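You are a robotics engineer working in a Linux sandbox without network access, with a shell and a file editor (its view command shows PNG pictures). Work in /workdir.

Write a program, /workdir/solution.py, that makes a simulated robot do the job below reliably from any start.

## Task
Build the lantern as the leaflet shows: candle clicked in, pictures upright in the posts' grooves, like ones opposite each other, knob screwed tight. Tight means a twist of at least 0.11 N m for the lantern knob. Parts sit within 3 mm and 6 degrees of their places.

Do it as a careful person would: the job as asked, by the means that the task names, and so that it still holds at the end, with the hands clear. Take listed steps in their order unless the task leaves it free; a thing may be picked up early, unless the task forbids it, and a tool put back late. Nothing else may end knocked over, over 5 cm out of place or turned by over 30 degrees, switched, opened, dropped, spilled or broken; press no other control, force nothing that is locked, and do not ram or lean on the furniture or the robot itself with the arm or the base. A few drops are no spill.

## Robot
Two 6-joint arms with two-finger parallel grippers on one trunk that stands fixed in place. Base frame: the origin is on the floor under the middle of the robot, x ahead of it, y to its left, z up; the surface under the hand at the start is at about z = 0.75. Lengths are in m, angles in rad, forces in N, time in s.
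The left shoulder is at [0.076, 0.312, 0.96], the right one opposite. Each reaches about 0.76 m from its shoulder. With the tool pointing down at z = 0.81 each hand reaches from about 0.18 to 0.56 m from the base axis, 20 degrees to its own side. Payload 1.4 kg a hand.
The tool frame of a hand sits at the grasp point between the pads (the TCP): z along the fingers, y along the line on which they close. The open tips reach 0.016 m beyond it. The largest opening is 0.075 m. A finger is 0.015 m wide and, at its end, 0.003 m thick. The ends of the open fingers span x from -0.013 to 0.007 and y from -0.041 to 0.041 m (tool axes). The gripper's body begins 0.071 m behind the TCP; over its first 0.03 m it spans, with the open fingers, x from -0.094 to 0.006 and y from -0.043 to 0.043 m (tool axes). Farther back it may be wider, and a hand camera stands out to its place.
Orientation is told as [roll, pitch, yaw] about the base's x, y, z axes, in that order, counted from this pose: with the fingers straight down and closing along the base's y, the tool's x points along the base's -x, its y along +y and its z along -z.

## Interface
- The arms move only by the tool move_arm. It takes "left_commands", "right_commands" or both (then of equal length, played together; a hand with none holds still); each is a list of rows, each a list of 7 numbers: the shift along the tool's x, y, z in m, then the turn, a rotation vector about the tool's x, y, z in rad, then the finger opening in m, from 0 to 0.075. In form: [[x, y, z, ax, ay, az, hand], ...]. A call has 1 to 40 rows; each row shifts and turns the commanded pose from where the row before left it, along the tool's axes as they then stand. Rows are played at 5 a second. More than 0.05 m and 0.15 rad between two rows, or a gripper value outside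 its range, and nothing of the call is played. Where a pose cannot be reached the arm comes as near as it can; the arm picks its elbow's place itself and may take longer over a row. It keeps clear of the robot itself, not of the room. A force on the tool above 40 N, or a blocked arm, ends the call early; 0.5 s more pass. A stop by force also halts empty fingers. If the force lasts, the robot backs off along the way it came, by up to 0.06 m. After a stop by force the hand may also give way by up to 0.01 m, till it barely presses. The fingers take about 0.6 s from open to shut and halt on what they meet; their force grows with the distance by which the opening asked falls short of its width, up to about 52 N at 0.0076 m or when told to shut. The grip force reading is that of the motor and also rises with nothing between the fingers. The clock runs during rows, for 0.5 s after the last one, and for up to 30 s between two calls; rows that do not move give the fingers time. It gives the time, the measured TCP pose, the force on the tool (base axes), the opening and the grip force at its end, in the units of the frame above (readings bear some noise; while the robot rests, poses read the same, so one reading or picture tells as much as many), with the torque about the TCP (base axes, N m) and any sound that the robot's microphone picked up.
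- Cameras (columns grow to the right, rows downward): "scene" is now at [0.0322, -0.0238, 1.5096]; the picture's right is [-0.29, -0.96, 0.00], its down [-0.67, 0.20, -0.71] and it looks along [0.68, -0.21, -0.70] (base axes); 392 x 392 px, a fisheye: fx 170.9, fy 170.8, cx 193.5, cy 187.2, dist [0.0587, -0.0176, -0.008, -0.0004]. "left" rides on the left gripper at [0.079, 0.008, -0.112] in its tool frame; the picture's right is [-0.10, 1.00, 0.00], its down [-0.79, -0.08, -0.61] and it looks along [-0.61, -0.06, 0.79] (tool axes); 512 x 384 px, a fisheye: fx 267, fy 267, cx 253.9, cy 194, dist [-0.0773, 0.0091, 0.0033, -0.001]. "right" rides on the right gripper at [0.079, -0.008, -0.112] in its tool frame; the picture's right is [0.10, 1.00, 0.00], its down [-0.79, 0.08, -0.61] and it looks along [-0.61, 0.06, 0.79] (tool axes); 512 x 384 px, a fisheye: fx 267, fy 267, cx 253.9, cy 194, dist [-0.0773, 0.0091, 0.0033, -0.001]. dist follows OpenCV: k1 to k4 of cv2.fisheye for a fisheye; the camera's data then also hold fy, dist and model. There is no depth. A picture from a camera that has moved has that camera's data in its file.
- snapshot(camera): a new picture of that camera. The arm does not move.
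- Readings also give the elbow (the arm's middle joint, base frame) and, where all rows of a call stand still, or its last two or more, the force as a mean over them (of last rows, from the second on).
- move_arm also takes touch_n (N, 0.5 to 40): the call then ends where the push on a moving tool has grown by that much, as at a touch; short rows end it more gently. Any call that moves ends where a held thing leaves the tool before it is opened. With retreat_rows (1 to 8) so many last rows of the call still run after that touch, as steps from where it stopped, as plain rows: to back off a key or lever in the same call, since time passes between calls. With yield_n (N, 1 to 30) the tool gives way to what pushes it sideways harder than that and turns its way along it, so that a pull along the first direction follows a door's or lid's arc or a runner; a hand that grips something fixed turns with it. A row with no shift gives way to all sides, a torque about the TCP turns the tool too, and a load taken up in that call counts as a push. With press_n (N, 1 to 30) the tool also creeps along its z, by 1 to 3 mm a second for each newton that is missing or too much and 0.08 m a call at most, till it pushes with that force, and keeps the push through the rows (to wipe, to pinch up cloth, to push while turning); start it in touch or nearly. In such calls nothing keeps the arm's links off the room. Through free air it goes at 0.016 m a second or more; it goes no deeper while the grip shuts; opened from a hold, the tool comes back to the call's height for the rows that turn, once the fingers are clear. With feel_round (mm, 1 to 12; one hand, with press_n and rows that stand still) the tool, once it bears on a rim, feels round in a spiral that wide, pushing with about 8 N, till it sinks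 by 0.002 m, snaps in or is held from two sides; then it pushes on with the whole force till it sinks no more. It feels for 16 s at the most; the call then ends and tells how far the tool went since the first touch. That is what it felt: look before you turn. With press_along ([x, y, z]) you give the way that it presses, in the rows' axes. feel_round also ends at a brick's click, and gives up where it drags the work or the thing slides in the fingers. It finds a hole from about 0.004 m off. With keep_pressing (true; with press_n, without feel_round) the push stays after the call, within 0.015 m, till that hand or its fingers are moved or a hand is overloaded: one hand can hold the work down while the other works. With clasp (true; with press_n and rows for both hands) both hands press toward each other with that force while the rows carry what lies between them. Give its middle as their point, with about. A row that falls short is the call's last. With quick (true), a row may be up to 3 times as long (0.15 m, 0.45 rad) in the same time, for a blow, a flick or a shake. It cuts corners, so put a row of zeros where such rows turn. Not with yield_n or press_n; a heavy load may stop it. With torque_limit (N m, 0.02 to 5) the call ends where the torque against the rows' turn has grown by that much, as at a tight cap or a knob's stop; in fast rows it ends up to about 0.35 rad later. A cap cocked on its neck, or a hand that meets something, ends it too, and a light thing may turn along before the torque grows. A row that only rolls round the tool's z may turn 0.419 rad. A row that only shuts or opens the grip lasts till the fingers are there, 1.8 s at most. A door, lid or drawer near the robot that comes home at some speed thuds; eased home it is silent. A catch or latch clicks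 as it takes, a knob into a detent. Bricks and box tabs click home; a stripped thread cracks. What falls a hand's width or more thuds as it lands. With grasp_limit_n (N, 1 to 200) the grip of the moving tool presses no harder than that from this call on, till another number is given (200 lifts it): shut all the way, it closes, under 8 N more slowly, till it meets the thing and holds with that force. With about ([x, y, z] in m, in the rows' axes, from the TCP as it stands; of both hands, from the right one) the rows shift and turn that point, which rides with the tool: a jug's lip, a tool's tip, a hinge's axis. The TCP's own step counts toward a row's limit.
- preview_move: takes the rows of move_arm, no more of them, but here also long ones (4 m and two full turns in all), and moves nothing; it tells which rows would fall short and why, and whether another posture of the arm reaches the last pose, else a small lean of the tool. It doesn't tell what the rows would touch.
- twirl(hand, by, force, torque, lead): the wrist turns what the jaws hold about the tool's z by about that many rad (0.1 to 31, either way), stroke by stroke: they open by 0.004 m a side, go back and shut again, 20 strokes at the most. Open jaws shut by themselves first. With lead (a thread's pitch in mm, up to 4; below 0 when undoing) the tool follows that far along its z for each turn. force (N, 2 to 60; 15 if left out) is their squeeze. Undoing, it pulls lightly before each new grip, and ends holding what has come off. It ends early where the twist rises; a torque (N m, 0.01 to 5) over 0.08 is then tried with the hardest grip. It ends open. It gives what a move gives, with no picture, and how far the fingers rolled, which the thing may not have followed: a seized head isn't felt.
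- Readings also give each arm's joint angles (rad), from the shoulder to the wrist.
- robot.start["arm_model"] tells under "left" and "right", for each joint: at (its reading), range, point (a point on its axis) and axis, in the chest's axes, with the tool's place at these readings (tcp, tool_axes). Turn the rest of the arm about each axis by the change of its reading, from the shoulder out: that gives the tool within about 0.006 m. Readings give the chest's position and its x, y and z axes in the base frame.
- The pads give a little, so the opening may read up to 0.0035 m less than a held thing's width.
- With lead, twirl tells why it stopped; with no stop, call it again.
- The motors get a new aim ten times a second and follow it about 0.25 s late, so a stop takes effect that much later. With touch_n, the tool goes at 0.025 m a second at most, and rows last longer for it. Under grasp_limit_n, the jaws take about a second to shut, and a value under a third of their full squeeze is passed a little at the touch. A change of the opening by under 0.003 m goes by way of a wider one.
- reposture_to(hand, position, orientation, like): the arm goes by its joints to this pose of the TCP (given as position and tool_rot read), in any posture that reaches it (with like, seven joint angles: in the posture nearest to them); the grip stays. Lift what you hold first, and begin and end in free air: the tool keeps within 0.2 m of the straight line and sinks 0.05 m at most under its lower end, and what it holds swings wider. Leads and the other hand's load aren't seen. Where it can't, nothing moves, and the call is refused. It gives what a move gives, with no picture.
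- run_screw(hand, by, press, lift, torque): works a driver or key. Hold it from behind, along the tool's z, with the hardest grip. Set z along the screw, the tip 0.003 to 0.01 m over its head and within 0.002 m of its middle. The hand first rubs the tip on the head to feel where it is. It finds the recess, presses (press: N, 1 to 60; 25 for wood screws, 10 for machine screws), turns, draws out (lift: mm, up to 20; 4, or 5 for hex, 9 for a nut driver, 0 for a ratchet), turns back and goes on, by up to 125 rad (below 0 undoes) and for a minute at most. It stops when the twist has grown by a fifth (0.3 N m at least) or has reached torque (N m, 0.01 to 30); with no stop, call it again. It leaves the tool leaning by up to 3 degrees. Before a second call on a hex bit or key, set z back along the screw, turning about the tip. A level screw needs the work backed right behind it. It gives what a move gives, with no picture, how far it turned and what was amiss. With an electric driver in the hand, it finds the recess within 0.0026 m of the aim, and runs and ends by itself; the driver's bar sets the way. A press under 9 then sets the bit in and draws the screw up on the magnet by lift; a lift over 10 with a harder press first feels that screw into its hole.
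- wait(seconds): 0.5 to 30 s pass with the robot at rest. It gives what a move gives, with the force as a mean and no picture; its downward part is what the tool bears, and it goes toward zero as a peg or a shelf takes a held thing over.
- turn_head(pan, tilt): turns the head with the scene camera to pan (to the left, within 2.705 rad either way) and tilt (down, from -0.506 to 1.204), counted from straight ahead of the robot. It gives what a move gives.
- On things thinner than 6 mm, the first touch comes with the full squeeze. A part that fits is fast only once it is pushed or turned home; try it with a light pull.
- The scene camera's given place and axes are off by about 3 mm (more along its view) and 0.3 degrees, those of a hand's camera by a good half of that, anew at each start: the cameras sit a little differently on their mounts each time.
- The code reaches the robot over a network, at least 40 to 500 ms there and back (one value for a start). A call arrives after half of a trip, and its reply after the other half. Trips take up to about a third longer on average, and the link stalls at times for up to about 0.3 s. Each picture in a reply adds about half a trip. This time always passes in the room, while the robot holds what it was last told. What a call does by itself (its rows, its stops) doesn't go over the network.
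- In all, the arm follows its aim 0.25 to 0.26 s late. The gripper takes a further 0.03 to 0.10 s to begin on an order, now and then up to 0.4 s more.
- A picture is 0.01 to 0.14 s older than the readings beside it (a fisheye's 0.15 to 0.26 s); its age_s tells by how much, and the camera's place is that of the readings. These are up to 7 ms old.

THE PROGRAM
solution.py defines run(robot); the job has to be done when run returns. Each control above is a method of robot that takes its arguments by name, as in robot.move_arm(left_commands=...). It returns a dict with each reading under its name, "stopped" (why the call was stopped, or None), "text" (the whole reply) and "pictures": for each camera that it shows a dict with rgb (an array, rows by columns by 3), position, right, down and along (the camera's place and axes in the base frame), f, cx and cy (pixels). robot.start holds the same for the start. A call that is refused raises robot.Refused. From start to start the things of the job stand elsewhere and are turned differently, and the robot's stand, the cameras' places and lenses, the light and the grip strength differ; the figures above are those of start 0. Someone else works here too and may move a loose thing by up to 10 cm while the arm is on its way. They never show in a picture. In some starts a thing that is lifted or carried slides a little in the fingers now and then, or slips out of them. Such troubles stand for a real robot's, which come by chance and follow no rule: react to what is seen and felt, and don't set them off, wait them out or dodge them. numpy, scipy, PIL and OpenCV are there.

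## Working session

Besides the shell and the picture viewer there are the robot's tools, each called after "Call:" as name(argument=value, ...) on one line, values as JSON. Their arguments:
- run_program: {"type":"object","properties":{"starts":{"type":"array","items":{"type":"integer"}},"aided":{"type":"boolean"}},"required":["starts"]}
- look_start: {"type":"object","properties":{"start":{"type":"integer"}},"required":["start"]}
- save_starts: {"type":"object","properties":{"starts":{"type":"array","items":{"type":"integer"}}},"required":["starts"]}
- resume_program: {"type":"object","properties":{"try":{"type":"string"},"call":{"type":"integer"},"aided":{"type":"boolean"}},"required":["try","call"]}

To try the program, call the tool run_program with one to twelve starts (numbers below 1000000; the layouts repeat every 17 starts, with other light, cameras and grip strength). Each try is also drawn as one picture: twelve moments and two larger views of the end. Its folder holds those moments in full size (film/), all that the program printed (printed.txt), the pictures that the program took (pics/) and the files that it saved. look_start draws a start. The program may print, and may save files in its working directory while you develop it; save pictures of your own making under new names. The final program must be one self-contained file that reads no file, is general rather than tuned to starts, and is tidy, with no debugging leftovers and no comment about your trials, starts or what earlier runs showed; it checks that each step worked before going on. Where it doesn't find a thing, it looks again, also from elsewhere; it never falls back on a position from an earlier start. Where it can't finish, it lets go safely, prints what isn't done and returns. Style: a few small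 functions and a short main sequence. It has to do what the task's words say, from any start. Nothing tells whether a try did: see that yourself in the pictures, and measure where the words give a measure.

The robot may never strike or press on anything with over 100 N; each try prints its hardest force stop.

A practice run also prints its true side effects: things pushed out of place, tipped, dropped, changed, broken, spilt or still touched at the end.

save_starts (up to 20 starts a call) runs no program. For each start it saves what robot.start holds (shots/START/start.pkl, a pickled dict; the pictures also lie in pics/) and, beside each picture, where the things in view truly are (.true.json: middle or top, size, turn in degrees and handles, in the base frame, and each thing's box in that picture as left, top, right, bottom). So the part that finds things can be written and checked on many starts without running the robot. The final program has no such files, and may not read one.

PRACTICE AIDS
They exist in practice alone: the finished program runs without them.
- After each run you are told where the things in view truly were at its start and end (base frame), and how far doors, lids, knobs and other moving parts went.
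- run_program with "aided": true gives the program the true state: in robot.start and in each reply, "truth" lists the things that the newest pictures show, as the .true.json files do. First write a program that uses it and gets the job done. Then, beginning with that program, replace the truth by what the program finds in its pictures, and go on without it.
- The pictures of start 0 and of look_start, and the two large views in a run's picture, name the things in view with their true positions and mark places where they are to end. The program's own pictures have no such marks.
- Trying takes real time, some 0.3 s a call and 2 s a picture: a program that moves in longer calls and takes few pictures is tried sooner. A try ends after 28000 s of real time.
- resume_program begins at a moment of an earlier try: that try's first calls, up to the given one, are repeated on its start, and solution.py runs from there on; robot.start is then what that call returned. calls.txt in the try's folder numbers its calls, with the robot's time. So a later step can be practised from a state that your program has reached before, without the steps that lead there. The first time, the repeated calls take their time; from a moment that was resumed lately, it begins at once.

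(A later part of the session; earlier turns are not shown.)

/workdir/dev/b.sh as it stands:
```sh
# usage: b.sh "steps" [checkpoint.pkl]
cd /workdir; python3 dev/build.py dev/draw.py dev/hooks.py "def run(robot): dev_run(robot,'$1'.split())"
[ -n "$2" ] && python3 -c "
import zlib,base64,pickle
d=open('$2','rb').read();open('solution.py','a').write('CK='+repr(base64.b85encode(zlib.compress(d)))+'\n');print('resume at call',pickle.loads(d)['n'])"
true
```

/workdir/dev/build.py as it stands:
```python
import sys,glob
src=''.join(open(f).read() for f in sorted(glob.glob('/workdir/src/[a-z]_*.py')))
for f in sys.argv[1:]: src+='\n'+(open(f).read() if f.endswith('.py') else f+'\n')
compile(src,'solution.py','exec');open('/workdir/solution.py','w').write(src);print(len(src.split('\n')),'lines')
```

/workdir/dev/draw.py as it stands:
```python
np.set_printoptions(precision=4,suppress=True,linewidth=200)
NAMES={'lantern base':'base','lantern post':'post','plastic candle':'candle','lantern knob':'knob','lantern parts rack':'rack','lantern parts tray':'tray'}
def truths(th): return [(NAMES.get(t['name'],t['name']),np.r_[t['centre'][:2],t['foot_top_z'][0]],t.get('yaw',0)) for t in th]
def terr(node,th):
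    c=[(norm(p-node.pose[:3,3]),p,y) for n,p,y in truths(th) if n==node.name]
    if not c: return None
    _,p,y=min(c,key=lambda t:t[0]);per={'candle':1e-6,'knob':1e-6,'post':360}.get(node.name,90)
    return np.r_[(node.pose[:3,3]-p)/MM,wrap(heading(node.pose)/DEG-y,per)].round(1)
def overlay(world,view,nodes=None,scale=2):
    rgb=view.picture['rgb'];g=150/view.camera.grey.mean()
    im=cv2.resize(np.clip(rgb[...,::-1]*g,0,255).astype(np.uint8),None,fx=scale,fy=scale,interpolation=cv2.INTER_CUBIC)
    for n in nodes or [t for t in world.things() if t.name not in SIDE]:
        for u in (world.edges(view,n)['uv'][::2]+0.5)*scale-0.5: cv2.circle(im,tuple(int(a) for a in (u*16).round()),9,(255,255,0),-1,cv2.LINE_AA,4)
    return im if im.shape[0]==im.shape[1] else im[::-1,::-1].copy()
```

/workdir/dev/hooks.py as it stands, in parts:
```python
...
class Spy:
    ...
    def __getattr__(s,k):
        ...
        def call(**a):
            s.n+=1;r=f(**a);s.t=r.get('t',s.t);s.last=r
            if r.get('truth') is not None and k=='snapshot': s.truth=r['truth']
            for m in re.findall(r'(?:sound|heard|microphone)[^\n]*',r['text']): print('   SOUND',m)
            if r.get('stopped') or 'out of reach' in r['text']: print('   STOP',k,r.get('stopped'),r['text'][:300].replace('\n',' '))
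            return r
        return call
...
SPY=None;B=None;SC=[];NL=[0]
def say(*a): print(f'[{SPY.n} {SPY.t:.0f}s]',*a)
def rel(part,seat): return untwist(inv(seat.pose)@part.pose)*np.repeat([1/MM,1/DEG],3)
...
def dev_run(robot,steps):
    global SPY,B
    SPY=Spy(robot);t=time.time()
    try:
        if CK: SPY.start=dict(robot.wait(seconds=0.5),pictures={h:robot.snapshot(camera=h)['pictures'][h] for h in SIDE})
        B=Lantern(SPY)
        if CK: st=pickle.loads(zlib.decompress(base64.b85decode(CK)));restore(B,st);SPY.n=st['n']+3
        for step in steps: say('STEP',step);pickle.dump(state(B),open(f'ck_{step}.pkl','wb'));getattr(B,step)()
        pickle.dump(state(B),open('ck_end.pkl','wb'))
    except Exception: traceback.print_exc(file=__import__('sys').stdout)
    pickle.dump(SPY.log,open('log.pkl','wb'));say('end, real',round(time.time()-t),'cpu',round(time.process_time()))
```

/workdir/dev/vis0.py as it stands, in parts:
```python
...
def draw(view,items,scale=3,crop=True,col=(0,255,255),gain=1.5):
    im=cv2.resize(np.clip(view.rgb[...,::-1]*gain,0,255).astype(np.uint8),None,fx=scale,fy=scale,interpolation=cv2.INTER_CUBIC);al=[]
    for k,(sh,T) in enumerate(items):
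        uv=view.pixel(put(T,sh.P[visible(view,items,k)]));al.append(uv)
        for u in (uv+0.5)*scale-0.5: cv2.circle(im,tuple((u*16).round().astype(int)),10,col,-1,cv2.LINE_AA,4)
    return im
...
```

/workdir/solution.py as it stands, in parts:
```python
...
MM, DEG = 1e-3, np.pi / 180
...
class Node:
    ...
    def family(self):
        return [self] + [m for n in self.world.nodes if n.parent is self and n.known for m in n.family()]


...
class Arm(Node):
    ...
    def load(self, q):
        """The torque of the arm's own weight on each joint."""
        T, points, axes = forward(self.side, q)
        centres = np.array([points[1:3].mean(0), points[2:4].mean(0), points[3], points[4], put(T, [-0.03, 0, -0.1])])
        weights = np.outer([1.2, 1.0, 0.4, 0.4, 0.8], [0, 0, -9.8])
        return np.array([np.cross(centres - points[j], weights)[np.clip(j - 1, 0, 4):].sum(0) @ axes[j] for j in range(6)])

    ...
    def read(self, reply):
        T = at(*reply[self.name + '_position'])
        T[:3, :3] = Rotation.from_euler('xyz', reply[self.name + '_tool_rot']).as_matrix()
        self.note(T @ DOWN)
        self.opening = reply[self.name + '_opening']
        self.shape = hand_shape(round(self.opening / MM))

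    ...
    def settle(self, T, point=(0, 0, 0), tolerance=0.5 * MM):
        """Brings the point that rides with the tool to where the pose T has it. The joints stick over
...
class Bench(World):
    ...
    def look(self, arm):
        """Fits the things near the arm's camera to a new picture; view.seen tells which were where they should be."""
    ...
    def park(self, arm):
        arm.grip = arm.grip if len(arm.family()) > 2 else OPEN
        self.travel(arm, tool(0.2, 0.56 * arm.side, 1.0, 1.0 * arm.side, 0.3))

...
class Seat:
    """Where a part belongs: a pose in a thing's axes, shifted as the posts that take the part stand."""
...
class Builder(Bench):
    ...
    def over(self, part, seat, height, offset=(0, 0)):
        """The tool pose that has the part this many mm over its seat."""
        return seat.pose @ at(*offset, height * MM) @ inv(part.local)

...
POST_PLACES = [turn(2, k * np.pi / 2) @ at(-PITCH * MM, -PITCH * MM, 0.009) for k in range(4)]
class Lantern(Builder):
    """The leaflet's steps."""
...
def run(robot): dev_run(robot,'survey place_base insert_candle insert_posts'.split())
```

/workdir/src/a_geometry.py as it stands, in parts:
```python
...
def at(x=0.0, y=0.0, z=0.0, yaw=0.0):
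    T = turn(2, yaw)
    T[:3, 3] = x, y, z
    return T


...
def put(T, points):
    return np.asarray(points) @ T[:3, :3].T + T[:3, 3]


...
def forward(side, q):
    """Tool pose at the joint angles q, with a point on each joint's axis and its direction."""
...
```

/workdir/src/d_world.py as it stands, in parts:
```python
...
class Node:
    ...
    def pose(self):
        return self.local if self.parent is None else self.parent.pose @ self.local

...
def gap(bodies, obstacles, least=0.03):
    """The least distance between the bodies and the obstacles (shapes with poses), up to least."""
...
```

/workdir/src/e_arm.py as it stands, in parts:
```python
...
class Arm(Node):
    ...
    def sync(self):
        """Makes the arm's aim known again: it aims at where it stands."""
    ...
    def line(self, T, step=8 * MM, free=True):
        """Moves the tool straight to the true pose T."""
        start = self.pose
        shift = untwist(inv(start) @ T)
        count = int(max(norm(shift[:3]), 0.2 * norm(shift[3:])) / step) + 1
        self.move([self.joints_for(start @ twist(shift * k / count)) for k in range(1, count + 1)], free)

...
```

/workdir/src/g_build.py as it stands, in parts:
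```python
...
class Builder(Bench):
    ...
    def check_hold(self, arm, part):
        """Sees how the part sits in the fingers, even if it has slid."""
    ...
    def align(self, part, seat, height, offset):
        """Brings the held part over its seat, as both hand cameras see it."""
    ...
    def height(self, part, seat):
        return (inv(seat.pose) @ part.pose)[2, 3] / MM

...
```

```bash
cd /workdir; cat dev/core.py dev/rp.py dev/dry.py; ls runs/014_start1; cat runs/014_start1/printed.txt | tail -80
```

```text
import os;os.environ['OMP_NUM_THREADS']=os.environ['OPENBLAS_NUM_THREADS']='1'
import cv2;cv2.setNumThreads(1)
import pickle,glob,time,sys
for _f in sorted(glob.glob('/workdir/src/[a-z]_*.py')): exec(compile(open(_f).read(),_f,'exec'))
exec(compile(open('/workdir/dev/draw.py').read(),'draw.py','exec'))
from core import *
_h=open('/workdir/dev/hooks.py').read();NL=[0]
exec(_h[_h.index('def restore'):_h.index('def snapped')])
class _R: start=pickle.load(open('/workdir/shots/0/start.pkl','rb'))
def load(run,i):
    st,h,pic,truth=pickle.load(open(f'/workdir/runs/{run}/st/{i:03d}.pkl','rb'));b=Lantern(_R());restore(b,st);a=b.arms[h=='right']
    return b,a,View(pic,a.camera)
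def zoom(b,v,P,half=30,k=7,nodes=None,gamma=0.6):
    uv=project(v.picture,put(inv(v.camera.pose),P));o=np.round(uv).astype(int)
    im=cv2.getRectSubPix(v.picture['rgb'],(2*half+1,2*half+1),(float(o[0]),float(o[1])))[...,::-1]
    im=cv2.resize((np.clip(im/v.camera.grey.mean()/1.1,0,1)**gamma*255).astype(np.uint8),None,fx=k,fy=k,interpolation=cv2.INTER_CUBIC)
    for n in nodes or []:
        for u in (b.edges(v,n)['uv']-o+half+0.5)*k-0.5: cv2.circle(im,tuple(int(a) for a in (u*16).round()),14,(255,255,0),-1,cv2.LINE_AA,4)
    return im[::-1,::-1].copy()
def refit(b,v,a):
    b.snapshot=lambda c:v
    return b.look(a)
from core import *
import json
class Refused(Exception): pass
class Fake:
    Refused=Refused
    def turn_head(s,**k): pass
def layout(s):
    th=[]
    for f in glob.glob(f'shots/{s}/pics/*.true.json'): th+=json.load(open(f))['things']
    T={}
    for n,p,y in truths(th): T.setdefault(n,{})[tuple(p)]=y
    if 'knob' not in T: T['knob']={(0.724,-0.375,0.75):0}
    P=sorted(T['post'].items());d=np.subtract(P[3][0],P[0][0]);yaw=np.arctan2(d[1],d[0])
    return T,at(*P[0][0][:2],TABLE,yaw)@at(0.1,0.085),[y for _,y in P]
class Dry(Lantern):
    def look(s,arm):
        v=type('V',(),{})();v.seen={t:True for t in s.things()};s.looks+=1;return v
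    def plan(s,part,pose):
        r=super().plan(part,pose);s.last=r;return r
    def take(s,part,seat):
        p=part.pose;super().take(part,seat);c,arm,g,l,_=s.last;z=(p@l)[:3,2];y=lambda T:round(heading(T@DOWN)/DEG-0)
        print(f' {part.name[:5]}:{arm.name[0]}{c:.1f} t{np.arccos(-g[2,2])/DEG:.0f} {y(p@g)}>{y(seat.pose@g)}',end='')
    def recover(s,part): raise Failed('give up')
def patch(a):
    def play(aims,rest=1,**o):
        if len(aims): a.aim=aims[-1]
    def move(path,free=True): a.q=path[-1];a.weight=a.load(a.q);a.opening=a.grip;a.shape=hand_shape(round(a.grip/MM))
    def fingers(o,limit=0):
        a.grip=o;a.opening=o or a.opening-22*MM
    a.play,a.move,a.fingers=play,move,fingers;a.settle=lambda T,*k,**o:move([a.joints_for(T)]);a.sync=lambda:0
for s in map(int,sys.argv[1:]):
    rb=Fake();rb.start=pickle.load(open(f'shots/{s}/start.pkl','rb'));b=Dry(rb);b.looks=0;T,R,yaws=layout(s);t0=time.time()
    for a in b.arms: patch(a);b.park(a)
    Z=spread(0,0,0,0,0,0);b.rack.set(None,R,Z);b.edge=R[0,3]-0.21;b.leaflet.set(None,at(*R[:3,3]),Z)
    for i,(post,panel) in enumerate(zip(b.posts,b.panels)):
        post.set(b.rack,at(0.052*i-0.1,-0.085,0.008,yaws[i]*DEG-heading(R)),Z);panel.set(b.rack,at(0.052*i-0.102,0.04,0.006,np.pi/2),Z)
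    for p in(b.base,b.frame,b.large,b.small,b.knob,b.candle):
        (q,y),=list(T[p.name].items())[:1];p.set(None,at(*q,y*DEG),Z)
    print(s,end=':')
    try:
        b.place_base();print(' @',b.base.pose[:2,3].round(2),round(wrap(heading(b.base.pose)/DEG,90)),round(b.awkwardness(b.base.pose),1),end='')
        b.insert_candle();b.insert_posts();b.insert_panels();b.put_on_top();b.screw_knob()
    except Failed as e: print('  FAILED',e,end='')
    print(f' [{time.time()-t0:.0f}s {b.looks}]',flush=True)
calls.txt
ck_insert_candle.pkl
ck_insert_posts.pkl
ck_place_base.pkl
ck_survey.pkl
film
film.png
log.pkl
ov
pics
printed.txt
solution.py
st
[101 212s] look 30 left bas0.90 pos0.96 pos1.00 rac0.79 fis0.73 fis0.87 blo0.52 blo0.70 can1.02
[101 212s] took post left opening 0.0154 tilt 24 in hand [ 1.38 -0.23 -1.14 -0.28 -0.88 -0.19]
[103 216s] look 31 right bas0.81 lar1.08 can0.88
[105 221s] look 32 left bas1.07 lar1.04 top1.00 pos1.08 pos1.04 pos0.96 pos1.01 rac0.55 fis0.88 blo0.66 can1.00
[113 235s] look 33 right bas0.78 lar1.07 pos0.85 can0.83
[114 235s] look 34 left bas1.07 lar1.04 top0.96 pos1.10 pos1.01 pos0.97 pos1.01 rac0.55 fis0.88 blo0.69 can0.97
[122 250s] look 35 right bas0.77 lar1.07 pos0.91 can0.86
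[123 250s] look 36 left bas1.08 lar1.04 top0.96 pos1.09 pos0.99 pos0.97 pos1.03 rac0.57 fis0.89 blo0.69 can0.92
[127 257s] look 37 right bas0.78 lar1.06 pos0.93 can0.85
[128 257s] look 38 left bas1.08 lar1.03 top0.98 pos1.09 pos1.01 pos0.97 pos1.02 rac0.56 fis0.90 blo0.69 can0.94
[134 268s] look 39 right bas0.79 lar1.06 pos0.89 can0.79
[135 268s] look 40 left bas1.08 lar1.04 top0.99 pos1.10 pos1.07 pos0.97 pos1.01 rac0.55 fis0.89 blo0.69 can0.98
[135 268s] aligned 14.5 [0. 0.] [ 0.31 -1.   14.93 -0.1  -0.01  0.39]
[135 268s]   at [ 0.31 -1.   14.93 -0.1  -0.01  0.39]
[136 271s]   at [ 0.36 -0.35 10.27  0.   -0.1   0.34]
[138 272s] look 41 left bas1.08 lar1.03 top0.98 pos1.08 pos1.04 pos0.97 pos1.02 rac0.57 fis0.92 blo0.71 can0.94
[141 277s] look 42 right bas0.78 lar1.06 pos0.91 can0.84
[142 277s] look 43 left bas1.07 lar1.04 top0.98 pos1.10 pos1.07 pos0.97 pos1.02 rac0.54 fis0.90 blo0.69 can0.95
[149 290s] look 44 right bas0.77 lar1.05 pos0.91 can0.85
[150 290s] look 45 left bas1.07 lar1.04 top0.98 pos1.11 pos1.07 pos0.98 pos1.01 rac0.55 fis0.90 blo0.69 can0.97
[150 290s] aligned 14.5 [-0.  0.] [ 0.1  -0.13 14.45  0.05  0.04 -0.25]
[150 290s]   at [ 0.1  -0.13 14.45  0.05  0.04 -0.25]
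[151 294s]   at [-0.51 -0.14  9.97 -0.08  0.12 -0.18]
[153 295s] look 46 left bas1.07 lar1.04 top0.97 pos1.09 pos1.04 pos0.97 pos1.02 rac0.55 fis0.90 blo0.70 can0.96
[155 298s] look 47 right bas0.78 lar1.06 pos0.92 can0.83
[156 298s] look 48 left bas1.07 lar1.04 top0.99 pos1.11 pos1.08 pos0.97 pos1.01 rac0.54 fis0.89 blo0.69 can1.00
[164 313s] look 49 right bas0.78 lar1.06 pos0.91 can0.84
[165 313s] look 50 left bas1.09 lar1.04 top0.98 pos1.10 pos1.05 pos0.98 pos1.03 rac0.57 fis0.92 blo0.70 can0.93
[173 327s] look 51 right bas0.77 lar1.06 pos0.93 can0.86
[174 327s] look 52 left bas1.09 lar1.04 top0.98 pos1.08 pos1.04 pos0.99 pos1.03 rac0.56 fis0.92 blo0.69 can0.93
[182 342s] look 53 right bas0.77 lar1.05 pos0.90 can0.87
[183 342s] look 54 left bas1.07 lar1.04 top0.97 pos1.07 pos1.04 pos0.99 pos1.03 rac0.57 fis0.92 blo0.70 can0.92
[183 342s] aligned 14.5 [ 0.04 -0.45] [ 0.86  0.25 14.38  0.21 -0.15  0.05]
[183 342s]   at [ 0.86  0.25 14.38  0.21 -0.15  0.05]
[184 346s]   at [ 1.94  0.72 11.28  0.23 -0.23  0.02]
[186 347s] look 55 left bas1.08 lar1.04 top0.98 pos1.08 pos1.05 pos0.98 pos1.02 rac0.56 fis0.94 blo0.70 can0.95
[194 361s] look 56 right bas0.78 lar1.05 pos0.89 can0.85
[195 361s] look 57 left bas1.07 lar1.04 top0.98 pos1.09 pos1.06 pos0.99 pos1.02 rac0.56 fis0.92 blo0.70 can0.95
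[195 361s] aligned 14.5 [0.39 0.51] [ 0.2   0.9  14.79  0.44 -0.07 -0.19]
[195 361s]   at [ 0.2   0.9  14.79  0.44 -0.07 -0.19]
[196 364s]   at [-0.49  0.5   4.54  0.31 -0.03 -0.17]
[198 368s] release [0.48 0.7  0.34 0.31 0.13 0.15] [0.1, -0.9, 6.0]
[202 372s] look 58 left bas1.09 lar1.07 top1.02 pos1.06 pos0.97 pos0.98 pos1.00 rac0.55 fis0.68 fis0.93 can0.93
[203 372s] look 59 right bas0.76 lar1.05 pos0.85 can0.82
[203 372s] INSERTED post [-0.34 -0.35  0.87  0.67  0.1  -0.34]
[203 372s] TAKE post [0.413, 0.148, 0.757]
[205 378s] look 60 left bas0.96 pos0.98 pos1.05 pos0.98 rac0.71 fis0.69 fis0.87 blo0.72 blo0.65 can1.08
[207 380s] look 61 left bas0.93 pos0.98 pos1.17 pos0.96 rac0.73 fis0.67 fis0.86 blo0.69 can1.07
[211 386s] look 62 left bas0.94 pos0.94 pos1.08 rac0.73 fis0.67 fis0.85 blo0.68 can1.04
[211 386s] took post left opening 0.0153 tilt 24 in hand [-1.23  0.25 -0.2   0.26  0.93 -0.35]
[213 390s] look 63 right bas0.78 lar1.22 pos0.83 can0.92
[215 396s] look 64 left bas0.90 top0.90 pos1.02 pos0.93 pos0.98 rac0.58 fis0.75 blo0.63 can0.79
   STOP move_arm None t: 398.5 left_position: [0.2628, -0.0133, 0.8815] left_tool_rot: [-0.052, -0.445, 0.0] left_wrist_force: [1.3, -1.8, 0.6] left_torque: [0.06, 0.06, -0.08] left_opening: 0.0152 left_grasp_force: 52.2 left_joint angles: [1.058, 0.284, 0.0, 1.899, 0.681, 1.927, 0.997] left_elbow: [0.1044, 0.2175, 1.211
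the left arm was stopped: out of reach
[219 401s] look 65 right bas0.75 lar1.24 pos0.85 pos0.81 can0.82
[221 403s] look 66 left bas0.90 top0.89 pos1.01 pos0.94 pos0.99 rac0.58 fis0.78 blo0.63 can0.79
   STOP move_arm None t: 410.9 left_position: [0.2608, -0.0145, 0.889] left_tool_rot: [-0.058, -0.448, 0.01] left_wrist_force: [0.9, 0.8, 1.5] left_torque: [0.03, 0.05, -0.07] left_opening: 0.0152 left_grasp_force: 51.6 left_joint angles: [1.066, 0.272, 0.0, 1.883, 0.709, 1.932, 1.012] left_elbow: [0.1045, 0.2212, 1.2136
the left arm was stopped: out of reach
[228 414s] look 67 right bas0.75 lar1.23 pos0.86 pos0.88 can0.79
   STOP move_arm None t: 415.0 left_position: [0.2622, -0.0136, 0.8869] left_tool_rot: [-0.056, -0.445, 0.018] left_wrist_force: [-1.0, 2.1, -0.8] left_torque: [0.04, -0.04, -0.01] left_opening: 0.0152 left_grasp_force: 51.7 left_joint angles: [1.061, 0.278, 0.0, 1.885, 0.707, 1.93, 1.016] left_elbow: [0.1055, 0.2196, 1.
the left arm was stopped: out of reach
[232 418s] look 68 right bas0.73 lar1.23 pos0.85 pos0.90 can0.78
[234 419s] look 69 left bas0.90 top0.90 pos1.02 pos0.93 pos0.98 rac0.57 fis0.75 blo0.64 can0.78
   STOP move_arm None t: 421.4 left_position: [0.2627, -0.0158, 0.882] left_tool_rot: [-0.052, -0.438, 0.016] left_wrist_force: [-0.5, 0.6, 0.6] left_torque: [0.0, 0.04, -0.02] left_opening: 0.0152 left_grasp_force: 51.6 left_joint angles: [1.061, 0.297, 0.0, 1.878, 0.7, 1.927, 1.018] left_elbow: [0.1084, 0.2174, 1.2144]
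the left arm was stopped: out of reach
[238 424s] look 70 right bas0.75 lar1.22 pos0.86 pos0.81 can0.81
[240 426s] look 71 left bas0.91 top0.90 pos1.01 pos0.96 pos0.96 rac0.57 fis0.75 blo0.64 can0.80
   STOP move_arm None t: 428.0 left_position: [0.2627, -0.0159, 0.8844] left_tool_rot: [-0.054, -0.436, 0.024] left_wrist_force: [1.5, -2.1, 1.8] left_torque: [0.03, 0.03, 0.04] left_opening: 0.0152 left_grasp_force: 52.3 left_joint angles: [1.061, 0.297, 0.0, 1.869, 0.712, 1.927, 1.026] left_elbow: [0.1071, 0.2169, 1.21
the left arm was stopped: out of reach
Traceback (most recent call last):
  File "solution.py", line 1231, in dev_run
    for step in steps: say('STEP',step);pickle.dump(state(B),open(f'ck_{step}.pkl','wb'));getattr(B,step)()
                                                                                          ~~~~~~~~~~~~~~~^^
  File "solution.py", line 1128, in insert_posts
    self.attempt(self.posts[k], Seat(self.base, POST_PLACES[k]), self.insert)
    ~~~~~~~~~~~~^^^^^^^^^^^^^^^^^^^^^^^^^^^^^^^^^^^^^^^^^^^^^^^^^^^^^^^^^^^^^
  File "solution.py", line 1081, in attempt
    raise Failed(f'the {part.name} is not in its place')
<run_path>.Failed: the post is not in its place
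[242 429s] end, real 737 cpu 65
```

View /workdir/start0/pics/000_scene.png

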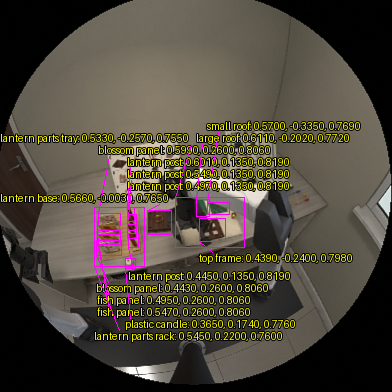

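```bash
cd /workdir; sed -n 210,222p runs/014_start1/calls.txt | cut -c1-900
```

```text
210 385.8 s move_arm
211 386.0 s snapshot
212 389.6 s move_arm
213 389.8 s snapshot
214 396.3 s move_arm
215 396.4 s snapshot
216 398.5 s move_arm
217 399.6 s reposture_to
218 401.2 s move_arm
219 401.3 s snapshot
220 403.0 s move_arm
221 403.2 s snapshot
222 405.8 s move_arm
```

View /workdir/runs/014_start1/film.png

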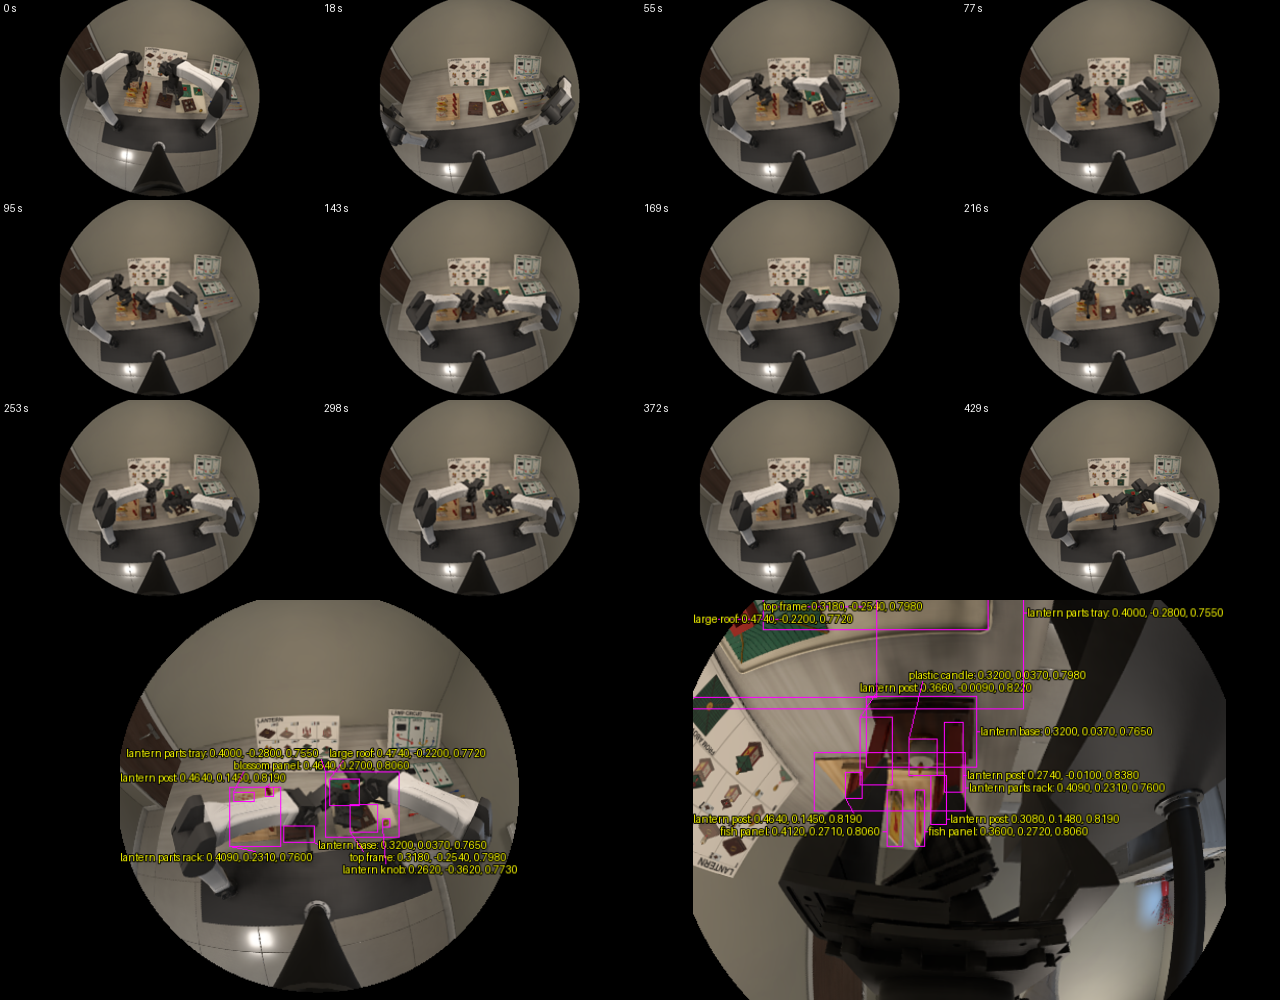

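```bash
cd /workdir; python3 - <<'E'
import re
h=open('dev/hooks.py').read()
h=h.replace("def say(*a): print(f'[{SPY.n} {SPY.t:.0f}s]',*a)","LOGF=open('log.txt','a',buffering=1)\ndef say(*a): builtins.print(f'[{SPY.n} {SPY.t:.0f}s]',*a,file=LOGF)\ndef print(*a,**k): say('PRINT',*a);builtins.print(f'[{SPY.n}]',*a)\ndef tail(r): return re.sub(r'^(t|left_|right_|chest|head)[^\\n]*\\n?','',r['text'],flags=re.M).replace('\\n',' ')")
h=h.replace("print('   SOUND',m)","say('   SOUND',m)")
h=h.replace("print('   STOP',k,r.get('stopped'),r['text'][:300].replace('\\n',' '))","say('   STOP',k,r.get('stopped'),tail(r))")
h=h.replace("except Exception: traceback.print_exc(file=__import__('sys').stdout)","except Exception: say(traceback.format_exc());builtins.print(traceback.format_exc()[-300:])")
h=h.replace("say('end, real'","print('end, real'")
open('dev/hooks.py','w').write(h)
open('dev/b.sh','w').write('''# usage: [EXP=dev/x.py] b.sh "steps" [checkpoint.pkl or st/NNN.pkl]
cd /workdir; python3 dev/build.py dev/draw.py dev/hooks.py $EXP "def run(robot): dev_run(robot,'$1'.split())"
[ -n "$2" ] && python3 -c "
import zlib,base64,pickle
d=pickle.load(open('$2','rb'));d=d[0] if isinstance(d,tuple) else d
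open('solution.py','a').write('CK='+repr(base64.b85encode(zlib.compress(pickle.dumps(d))))+'\\n');print('resume at call',d['n'])"
true
''')
E
cat > dev/xp1.py <<'E'
def exp(s):
    arm=s.arms[0];part=arm.family()[2];k=s.posts.index(part);seat=Seat(s.base,POST_PLACES[k])
    s.look(arm);say('rel',rel(part,seat))
    try: arm.settle(s.over(part,seat,14.5),part.local[:3,3],0.8*MM)
    except Failed as e:
        say(e);s.park(s.arms[1])
        try: arm.settle(s.over(part,seat,14.5),part.local[:3,3],0.8*MM)
        except Failed as e: say('again',e)
    say('rel',rel(part,seat),arm.q,arm.aim)
Lantern.exp=exp
E
EXP=dev/xp1.py sh dev/b.sh exp runs/014_start1/st/064.pkl
```

```text
1251 lines
resume at call 215
```

Call:
resume_program(try="014_start1", call=215)

```text
start 1: the program ran to its end; ended at 419 s after 12 calls; force stops 0; side effects: nl post2 is still touched; picture: runs/015_start1/film.png
truly, at the start (base frame, m): lantern base middle [0.355, -0.03, 0.765], turned 79.0 degrees; lantern post middle [0.308, 0.148, 0.819], turned -91.0 degrees; lantern post middle [0.36, 0.147, 0.819], turned 89.0 degrees; lantern post middle [0.412, 0.146, 0.819], turned -1.0 degrees; lantern post middle [0.464, 0.145, 0.819], turned 179.0 degrees; blossom panel middle [0.308, 0.273, 0.806], turned -91.0 degrees; fish panel middle [0.36, 0.272, 0.806], turned -91.0 degrees; blossom panel middle [0.464, 0.27, 0.806], turned -91.0 degrees; fish panel middle [0.412, 0.271, 0.806], turned -91.0 degrees; top frame middle [0.318, -0.254, 0.798], turned -167.0 degrees; large roof middle [0.474, -0.22, 0.772], turned -90.0 degrees; small roof middle [0.474, -0.37, 0.769], turned -90.0 degrees; plastic candle middle [0.231, 0.179, 0.776], turned -180.0 degrees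; lantern knob middle [0.262, -0.362, 0.773], turned -116.0 degrees; lantern parts rack middle [0.409, 0.231, 0.76], turned -91.0 degrees; lantern parts tray middle [0.4, -0.28, 0.755], turned -90.0 degrees
truly, at the end (base frame, m): lantern base middle [0.32, 0.037, 0.765], turned 90.0 degrees; lantern post middle [0.308, 0.148, 0.819], turned -91.0 degrees; lantern post middle [0.366, -0.009, 0.822], turned 91.0 degrees; lantern post middle [0.275, -0.007, 0.835], turned 1.0 degrees; lantern post middle [0.464, 0.145, 0.819], turned 179.0 degrees; blossom panel middle [0.308, 0.273, 0.806], turned -91.0 degrees; fish panel middle [0.36, 0.272, 0.806], turned -91.0 degrees; blossom panel middle [0.464, 0.27, 0.806], turned -91.0 degrees; fish panel middle [0.412, 0.271, 0.806], turned -91.0 degrees; top frame middle [0.318, -0.254, 0.798], turned -167.0 degrees; large roof middle [0.474, -0.22, 0.772], turned -90.0 degrees; small roof middle [0.474, -0.37, 0.769], turned -90.0 degrees; plastic candle middle [0.32, 0.037, 0.798], turned -121.0 degrees; lantern knob middle [0.262, -0.362, 0.773], turned -116.0 degrees; red plug middle [0.28, -0.518, 0.756], turned 90.0 degrees; yellow plug middle [0.322, -0.533, 0.756], turned 90.0 degrees
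[227] end, real 40 cpu 2
```

```bash
cd /workdir; cat runs/015_start1/log.txt; ls runs/015_start1
```

```text
[218 0s] STEP exp
[219 0s] look 64 left bas0.91 top0.89 pos1.01 pos0.96 pos0.97 rac0.57 fis0.73 blo0.65 can0.82
[219 0s] rel [-0.83  2.64 20.57  0.54  0.67 -0.26]
[220 401s]    STOP move_arm None left hand out of reach, approached as far as the arm can: row 5 (row 5: the arm would meet the other arm; short by 0.003 m and 0.0 rad) left joints allow a turn about the tool's z of: [0.0, -1.047] 
[221 402s] the left arm was stopped: out of reach
[227 419s] rel [ 0.35  0.18 14.18  0.22 -0.12  0.01] [1.07 0.3  1.89 0.69 1.94 1.02] [1.07 0.31 1.91 0.67 1.95 1.03]
[227 419s] PRINT end, real 40 cpu 2
calls.txt
ck_end.pkl
ck_exp.pkl
film
film.png
log.pkl
log.txt
ov
pics
printed.txt
solution.py
st
```

```bash
cd /workdir; cat > dev/y1.py <<'E'
from rp import *
for i in (36,64,66,69):
    b,a,v=load('014_start1',i);L,R=b.arms
    print(i,gap([(L.shape,L.pose)],[(R.shape,R.pose)],0.2),L.q.round(2),R.q.round(2))
    for x in (L,R):
        T,p,_=forward(x.side,x.q);print('  ',p[2:5].round(3).tolist(),T[:3,3].round(3),put(T,[0.079,0,-0.112]).round(3))
E
python3 dev/y1.py
cat > dev/xp2.py <<'E'
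def exp(s):
    arm=s.arms[0];part=arm.family()[2];k=s.posts.index(part);seat=Seat(s.base,POST_PLACES[k]);o=s.arms[1]
    o.line(o.pose@at(z=-0.03));s.look(o);s.look(arm)
    for n,(off,press,feel) in enumerate([((1.5,0),4,3),((-1,-1.5),2,3),((0,2),8,4)]):
        s.align(part,seat,14.5,np.array(off)*MM)
        down=(inv(arm.pose)[:3,:3]@[0,0,-1]).tolist()
        r=s.robot.move_arm(left_commands=[[0]*6+[0]]*3,press_n=press,feel_round=feel,press_along=down)
        arm.read(r);say('FEEL',off,press,feel,r['stopped'],tail(r),rel(part,seat),r['left_wrist_force'])
        s.look(o);s.check_hold(arm,part);say('seen',rel(part,seat))
        arm.sync();arm.line(at(z=(18-s.height(part,seat))*MM)@arm.pose,3*MM,free=False);s.check_hold(arm,part)
Lantern.exp=exp
E
EXP=dev/xp2.py sh dev/b.sh exp runs/014_start1/st/064.pkl
```

```text
36 0.036313597657736764 [0.85 0.47 1.65 0.67 1.86 0.8 ] [ 0.53 -0.3   2.56  0.17  1.26 -0.35]
   [[0.151, 0.196, 1.196], [0.309, 0.014, 1.119], [0.325, -0.005, 1.05]] [ 0.357 -0.016  0.881] [ 0.238 -0.009  0.948]
   [[0.009, -0.33, 1.212], [0.206, -0.215, 1.104], [0.247, -0.19, 1.048]] [ 0.294 -0.12   0.898] [ 0.221 -0.233  0.923]
64 0.04046931949094135 [1.06 0.28 1.87 0.72 1.92 1.  ] [ 0.53 -0.31  2.31  0.76  1.15 -0.82]
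   [[0.106, 0.218, 1.213], [0.223, 0.012, 1.128], [0.233, -0.005, 1.056]] [ 0.263 -0.013  0.887] [ 0.144 -0.008  0.955]
   [[0.009, -0.33, 1.212], [0.223, -0.205, 1.164], [0.246, -0.191, 1.096]] [ 0.257 -0.141  0.931] [ 0.237 -0.266  0.984]
66 0.040584939035116716 [1.06 0.27 1.89 0.72 1.93 1.01] [ 0.54 -0.32  2.3   0.75  1.16 -0.82]
   [[0.104, 0.221, 1.214], [0.219, 0.014, 1.128], [0.229, -0.003, 1.057]] [ 0.259 -0.01   0.888] [ 0.14  -0.006  0.956]
   [[0.007, -0.332, 1.211], [0.22, -0.205, 1.167], [0.245, -0.19, 1.099]] [ 0.258 -0.139  0.935] [ 0.239 -0.264  0.987]
69 0.03945436411076178 [1.06 0.3  1.88 0.71 1.92 1.02] [ 0.54 -0.31  2.31  0.74  1.16 -0.82]
   [[0.108, 0.215, 1.212], [0.223, 0.01, 1.122], [0.232, -0.006, 1.05]] [ 0.262 -0.013  0.881] [ 0.143 -0.01   0.95 ]
   [[0.009, -0.33, 1.212], [0.222, -0.204, 1.164], [0.246, -0.189, 1.096]] [ 0.259 -0.138  0.932] [ 0.24  -0.263  0.984]
1252 lines
resume at call 215
```

Call:
resume_program(try="014_start1", call=215)

```text
start 1: the program ran to its end; ended at 597 s after 108 calls; force stops 0; side effects: nl post2 is still touched; picture: runs/016_start1/film.png
truly, at the start (base frame, m): lantern base middle [0.355, -0.03, 0.765], turned 79.0 degrees; lantern post middle [0.308, 0.148, 0.819], turned -91.0 degrees; lantern post middle [0.36, 0.147, 0.819], turned 89.0 degrees; lantern post middle [0.412, 0.146, 0.819], turned -1.0 degrees; lantern post middle [0.464, 0.145, 0.819], turned 179.0 degrees; blossom panel middle [0.308, 0.273, 0.806], turned -91.0 degrees; fish panel middle [0.36, 0.272, 0.806], turned -91.0 degrees; blossom panel middle [0.464, 0.27, 0.806], turned -91.0 degrees; fish panel middle [0.412, 0.271, 0.806], turned -91.0 degrees; top frame middle [0.318, -0.254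, 0.798], turned -167.0 degrees; large roof middle [0.474, -0.22, 0.772], turned -90.0 degrees; small roof middle [0.474, -0.37, 0.769], turned -90.0 degrees; plastic candle middle [0.231, 0.179, 0.776], turned -180.0 degrees; lantern knob middle [0.262, -0.362, 0.773], turned -116.0 degrees; lantern parts rack middle [0.409, 0.231, 0.76], turned -91.0 degrees; lantern parts tray middle [0.4, -0.28, 0.755], turned -90.0 degrees
truly, at the end (base frame, m): lantern base middle [0.321, 0.037, 0.765], turned 90.0 degrees; lantern post middle [0.308, 0.148, 0.819], turned -91.0 degrees; lantern post middle [0.367, -0.009, 0.822], turned 91.0 degrees; lantern post middle [0.274, -0.003, 0.834], turned 2.0 degrees; lantern post middle [0.464, 0.145, 0.819], turned 179.0 degrees; blossom panel middle [0.308, 0.273, 0.806], turned -91.0 degrees; fish panel middle [0.36, 0.272, 0.806], turned -91.0 degrees; blossom panel middle [0.464, 0.27, 0.806], turned -91.0 degrees; fish panel middle [0.412, 0.271, 0.806], turned -91.0 degrees; top frame middle [0.318, -0.254, 0.798], turned -167.0 degrees; large roof middle [0.474, -0.22, 0.772], turned -90.0 degrees; small roof middle [0.474, -0.37, 0.769], turned -90.0 degrees; plastic candle middle [0.321, 0.037, 0.798], turned -121.0 degrees; lantern knob middle [0.262, -0.362, 0.773], turned -116.0 degrees; lantern parts tray middle [0.4, -0.28, 0.755], turned -90.0 degrees; lantern parts rack middle [0.409, 0.231, 0.76], turned -91.0 degrees
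[323] end, real 361 cpu 23
```

```bash
cd /workdir; grep -v ' look ' runs/016_start1/log.txt
```

```text
[218 0s] STEP exp
[239 430s] aligned 14.5 [1.5 0. ] [ 1.4   0.04 15.71 -0.1   0.05 -0.13]
[240 437s]    STOP move_arm stopped in row 3 (left hand): it sank and bears again, or is held from two sides; the commanded pose is now the measured one left joints allow a turn about the tool's z of: [0.0, -1.047] stopped in row 3 (left hand): it sank and bears again, or is held from two sides; the commanded pose is now the measured one
[240 437s] FEEL (1.5, 0) 4 3 stopped in row 3 (left hand): it sank and bears again, or is held from two sides; the commanded pose is now the measured one left joints allow a turn about the tool's z of: [0.0, -1.047] stopped in row 3 (left hand): it sank and bears again, or is held from two sides; the commanded pose is now the measured one [ 2.93 -1.14  0.71  0.2  -0.25 -0.08] [-0.6, 1.2, 1.5]
[242 437s] seen [-0.82 -0.58  1.66  0.43  1.86 -0.2 ]
[243 439s]   at [-0.56 -0.49  1.28  0.45  1.76 -0.26]
[276 491s] aligned 14.5 [-1.  -1.5] [-0.66  1.25 14.18  0.35  0.04  0.09]
[277 511s] FEEL (-1, -1.5) 2 3 None left joints allow a turn about the tool's z of: [0.175, -0.873]  [ 0.38 -0.48  1.    0.13 -0.39 -0.03] [-1.2, 2.6, 6.6]
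[279 511s] seen [-0.76 -0.42  1.67  0.16  0.33  0.09]
[280 514s]   at [-0.34 -0.06  2.04  0.18  0.27  0.17]
[317 573s] aligned 14.5 [0. 2.] [ 1.04  2.41 14.36  0.06 -0.07  0.09]
[318 592s] FEEL (0, 2) 8 4 None left joints allow a turn about the tool's z of: [0.349, -0.873]  [ 4.82  1.19 11.56 -1.05 -2.16  0.73] [0.2, -1.6, 9.0]
[320 592s] seen [ 3.12  0.73 12.28 -1.12 -1.37  0.59]
[321 595s]   at [ 3.74  0.32 12.67 -1.19 -1.47  0.61]
[323 596s] PRINT end, real 361 cpu 23
```

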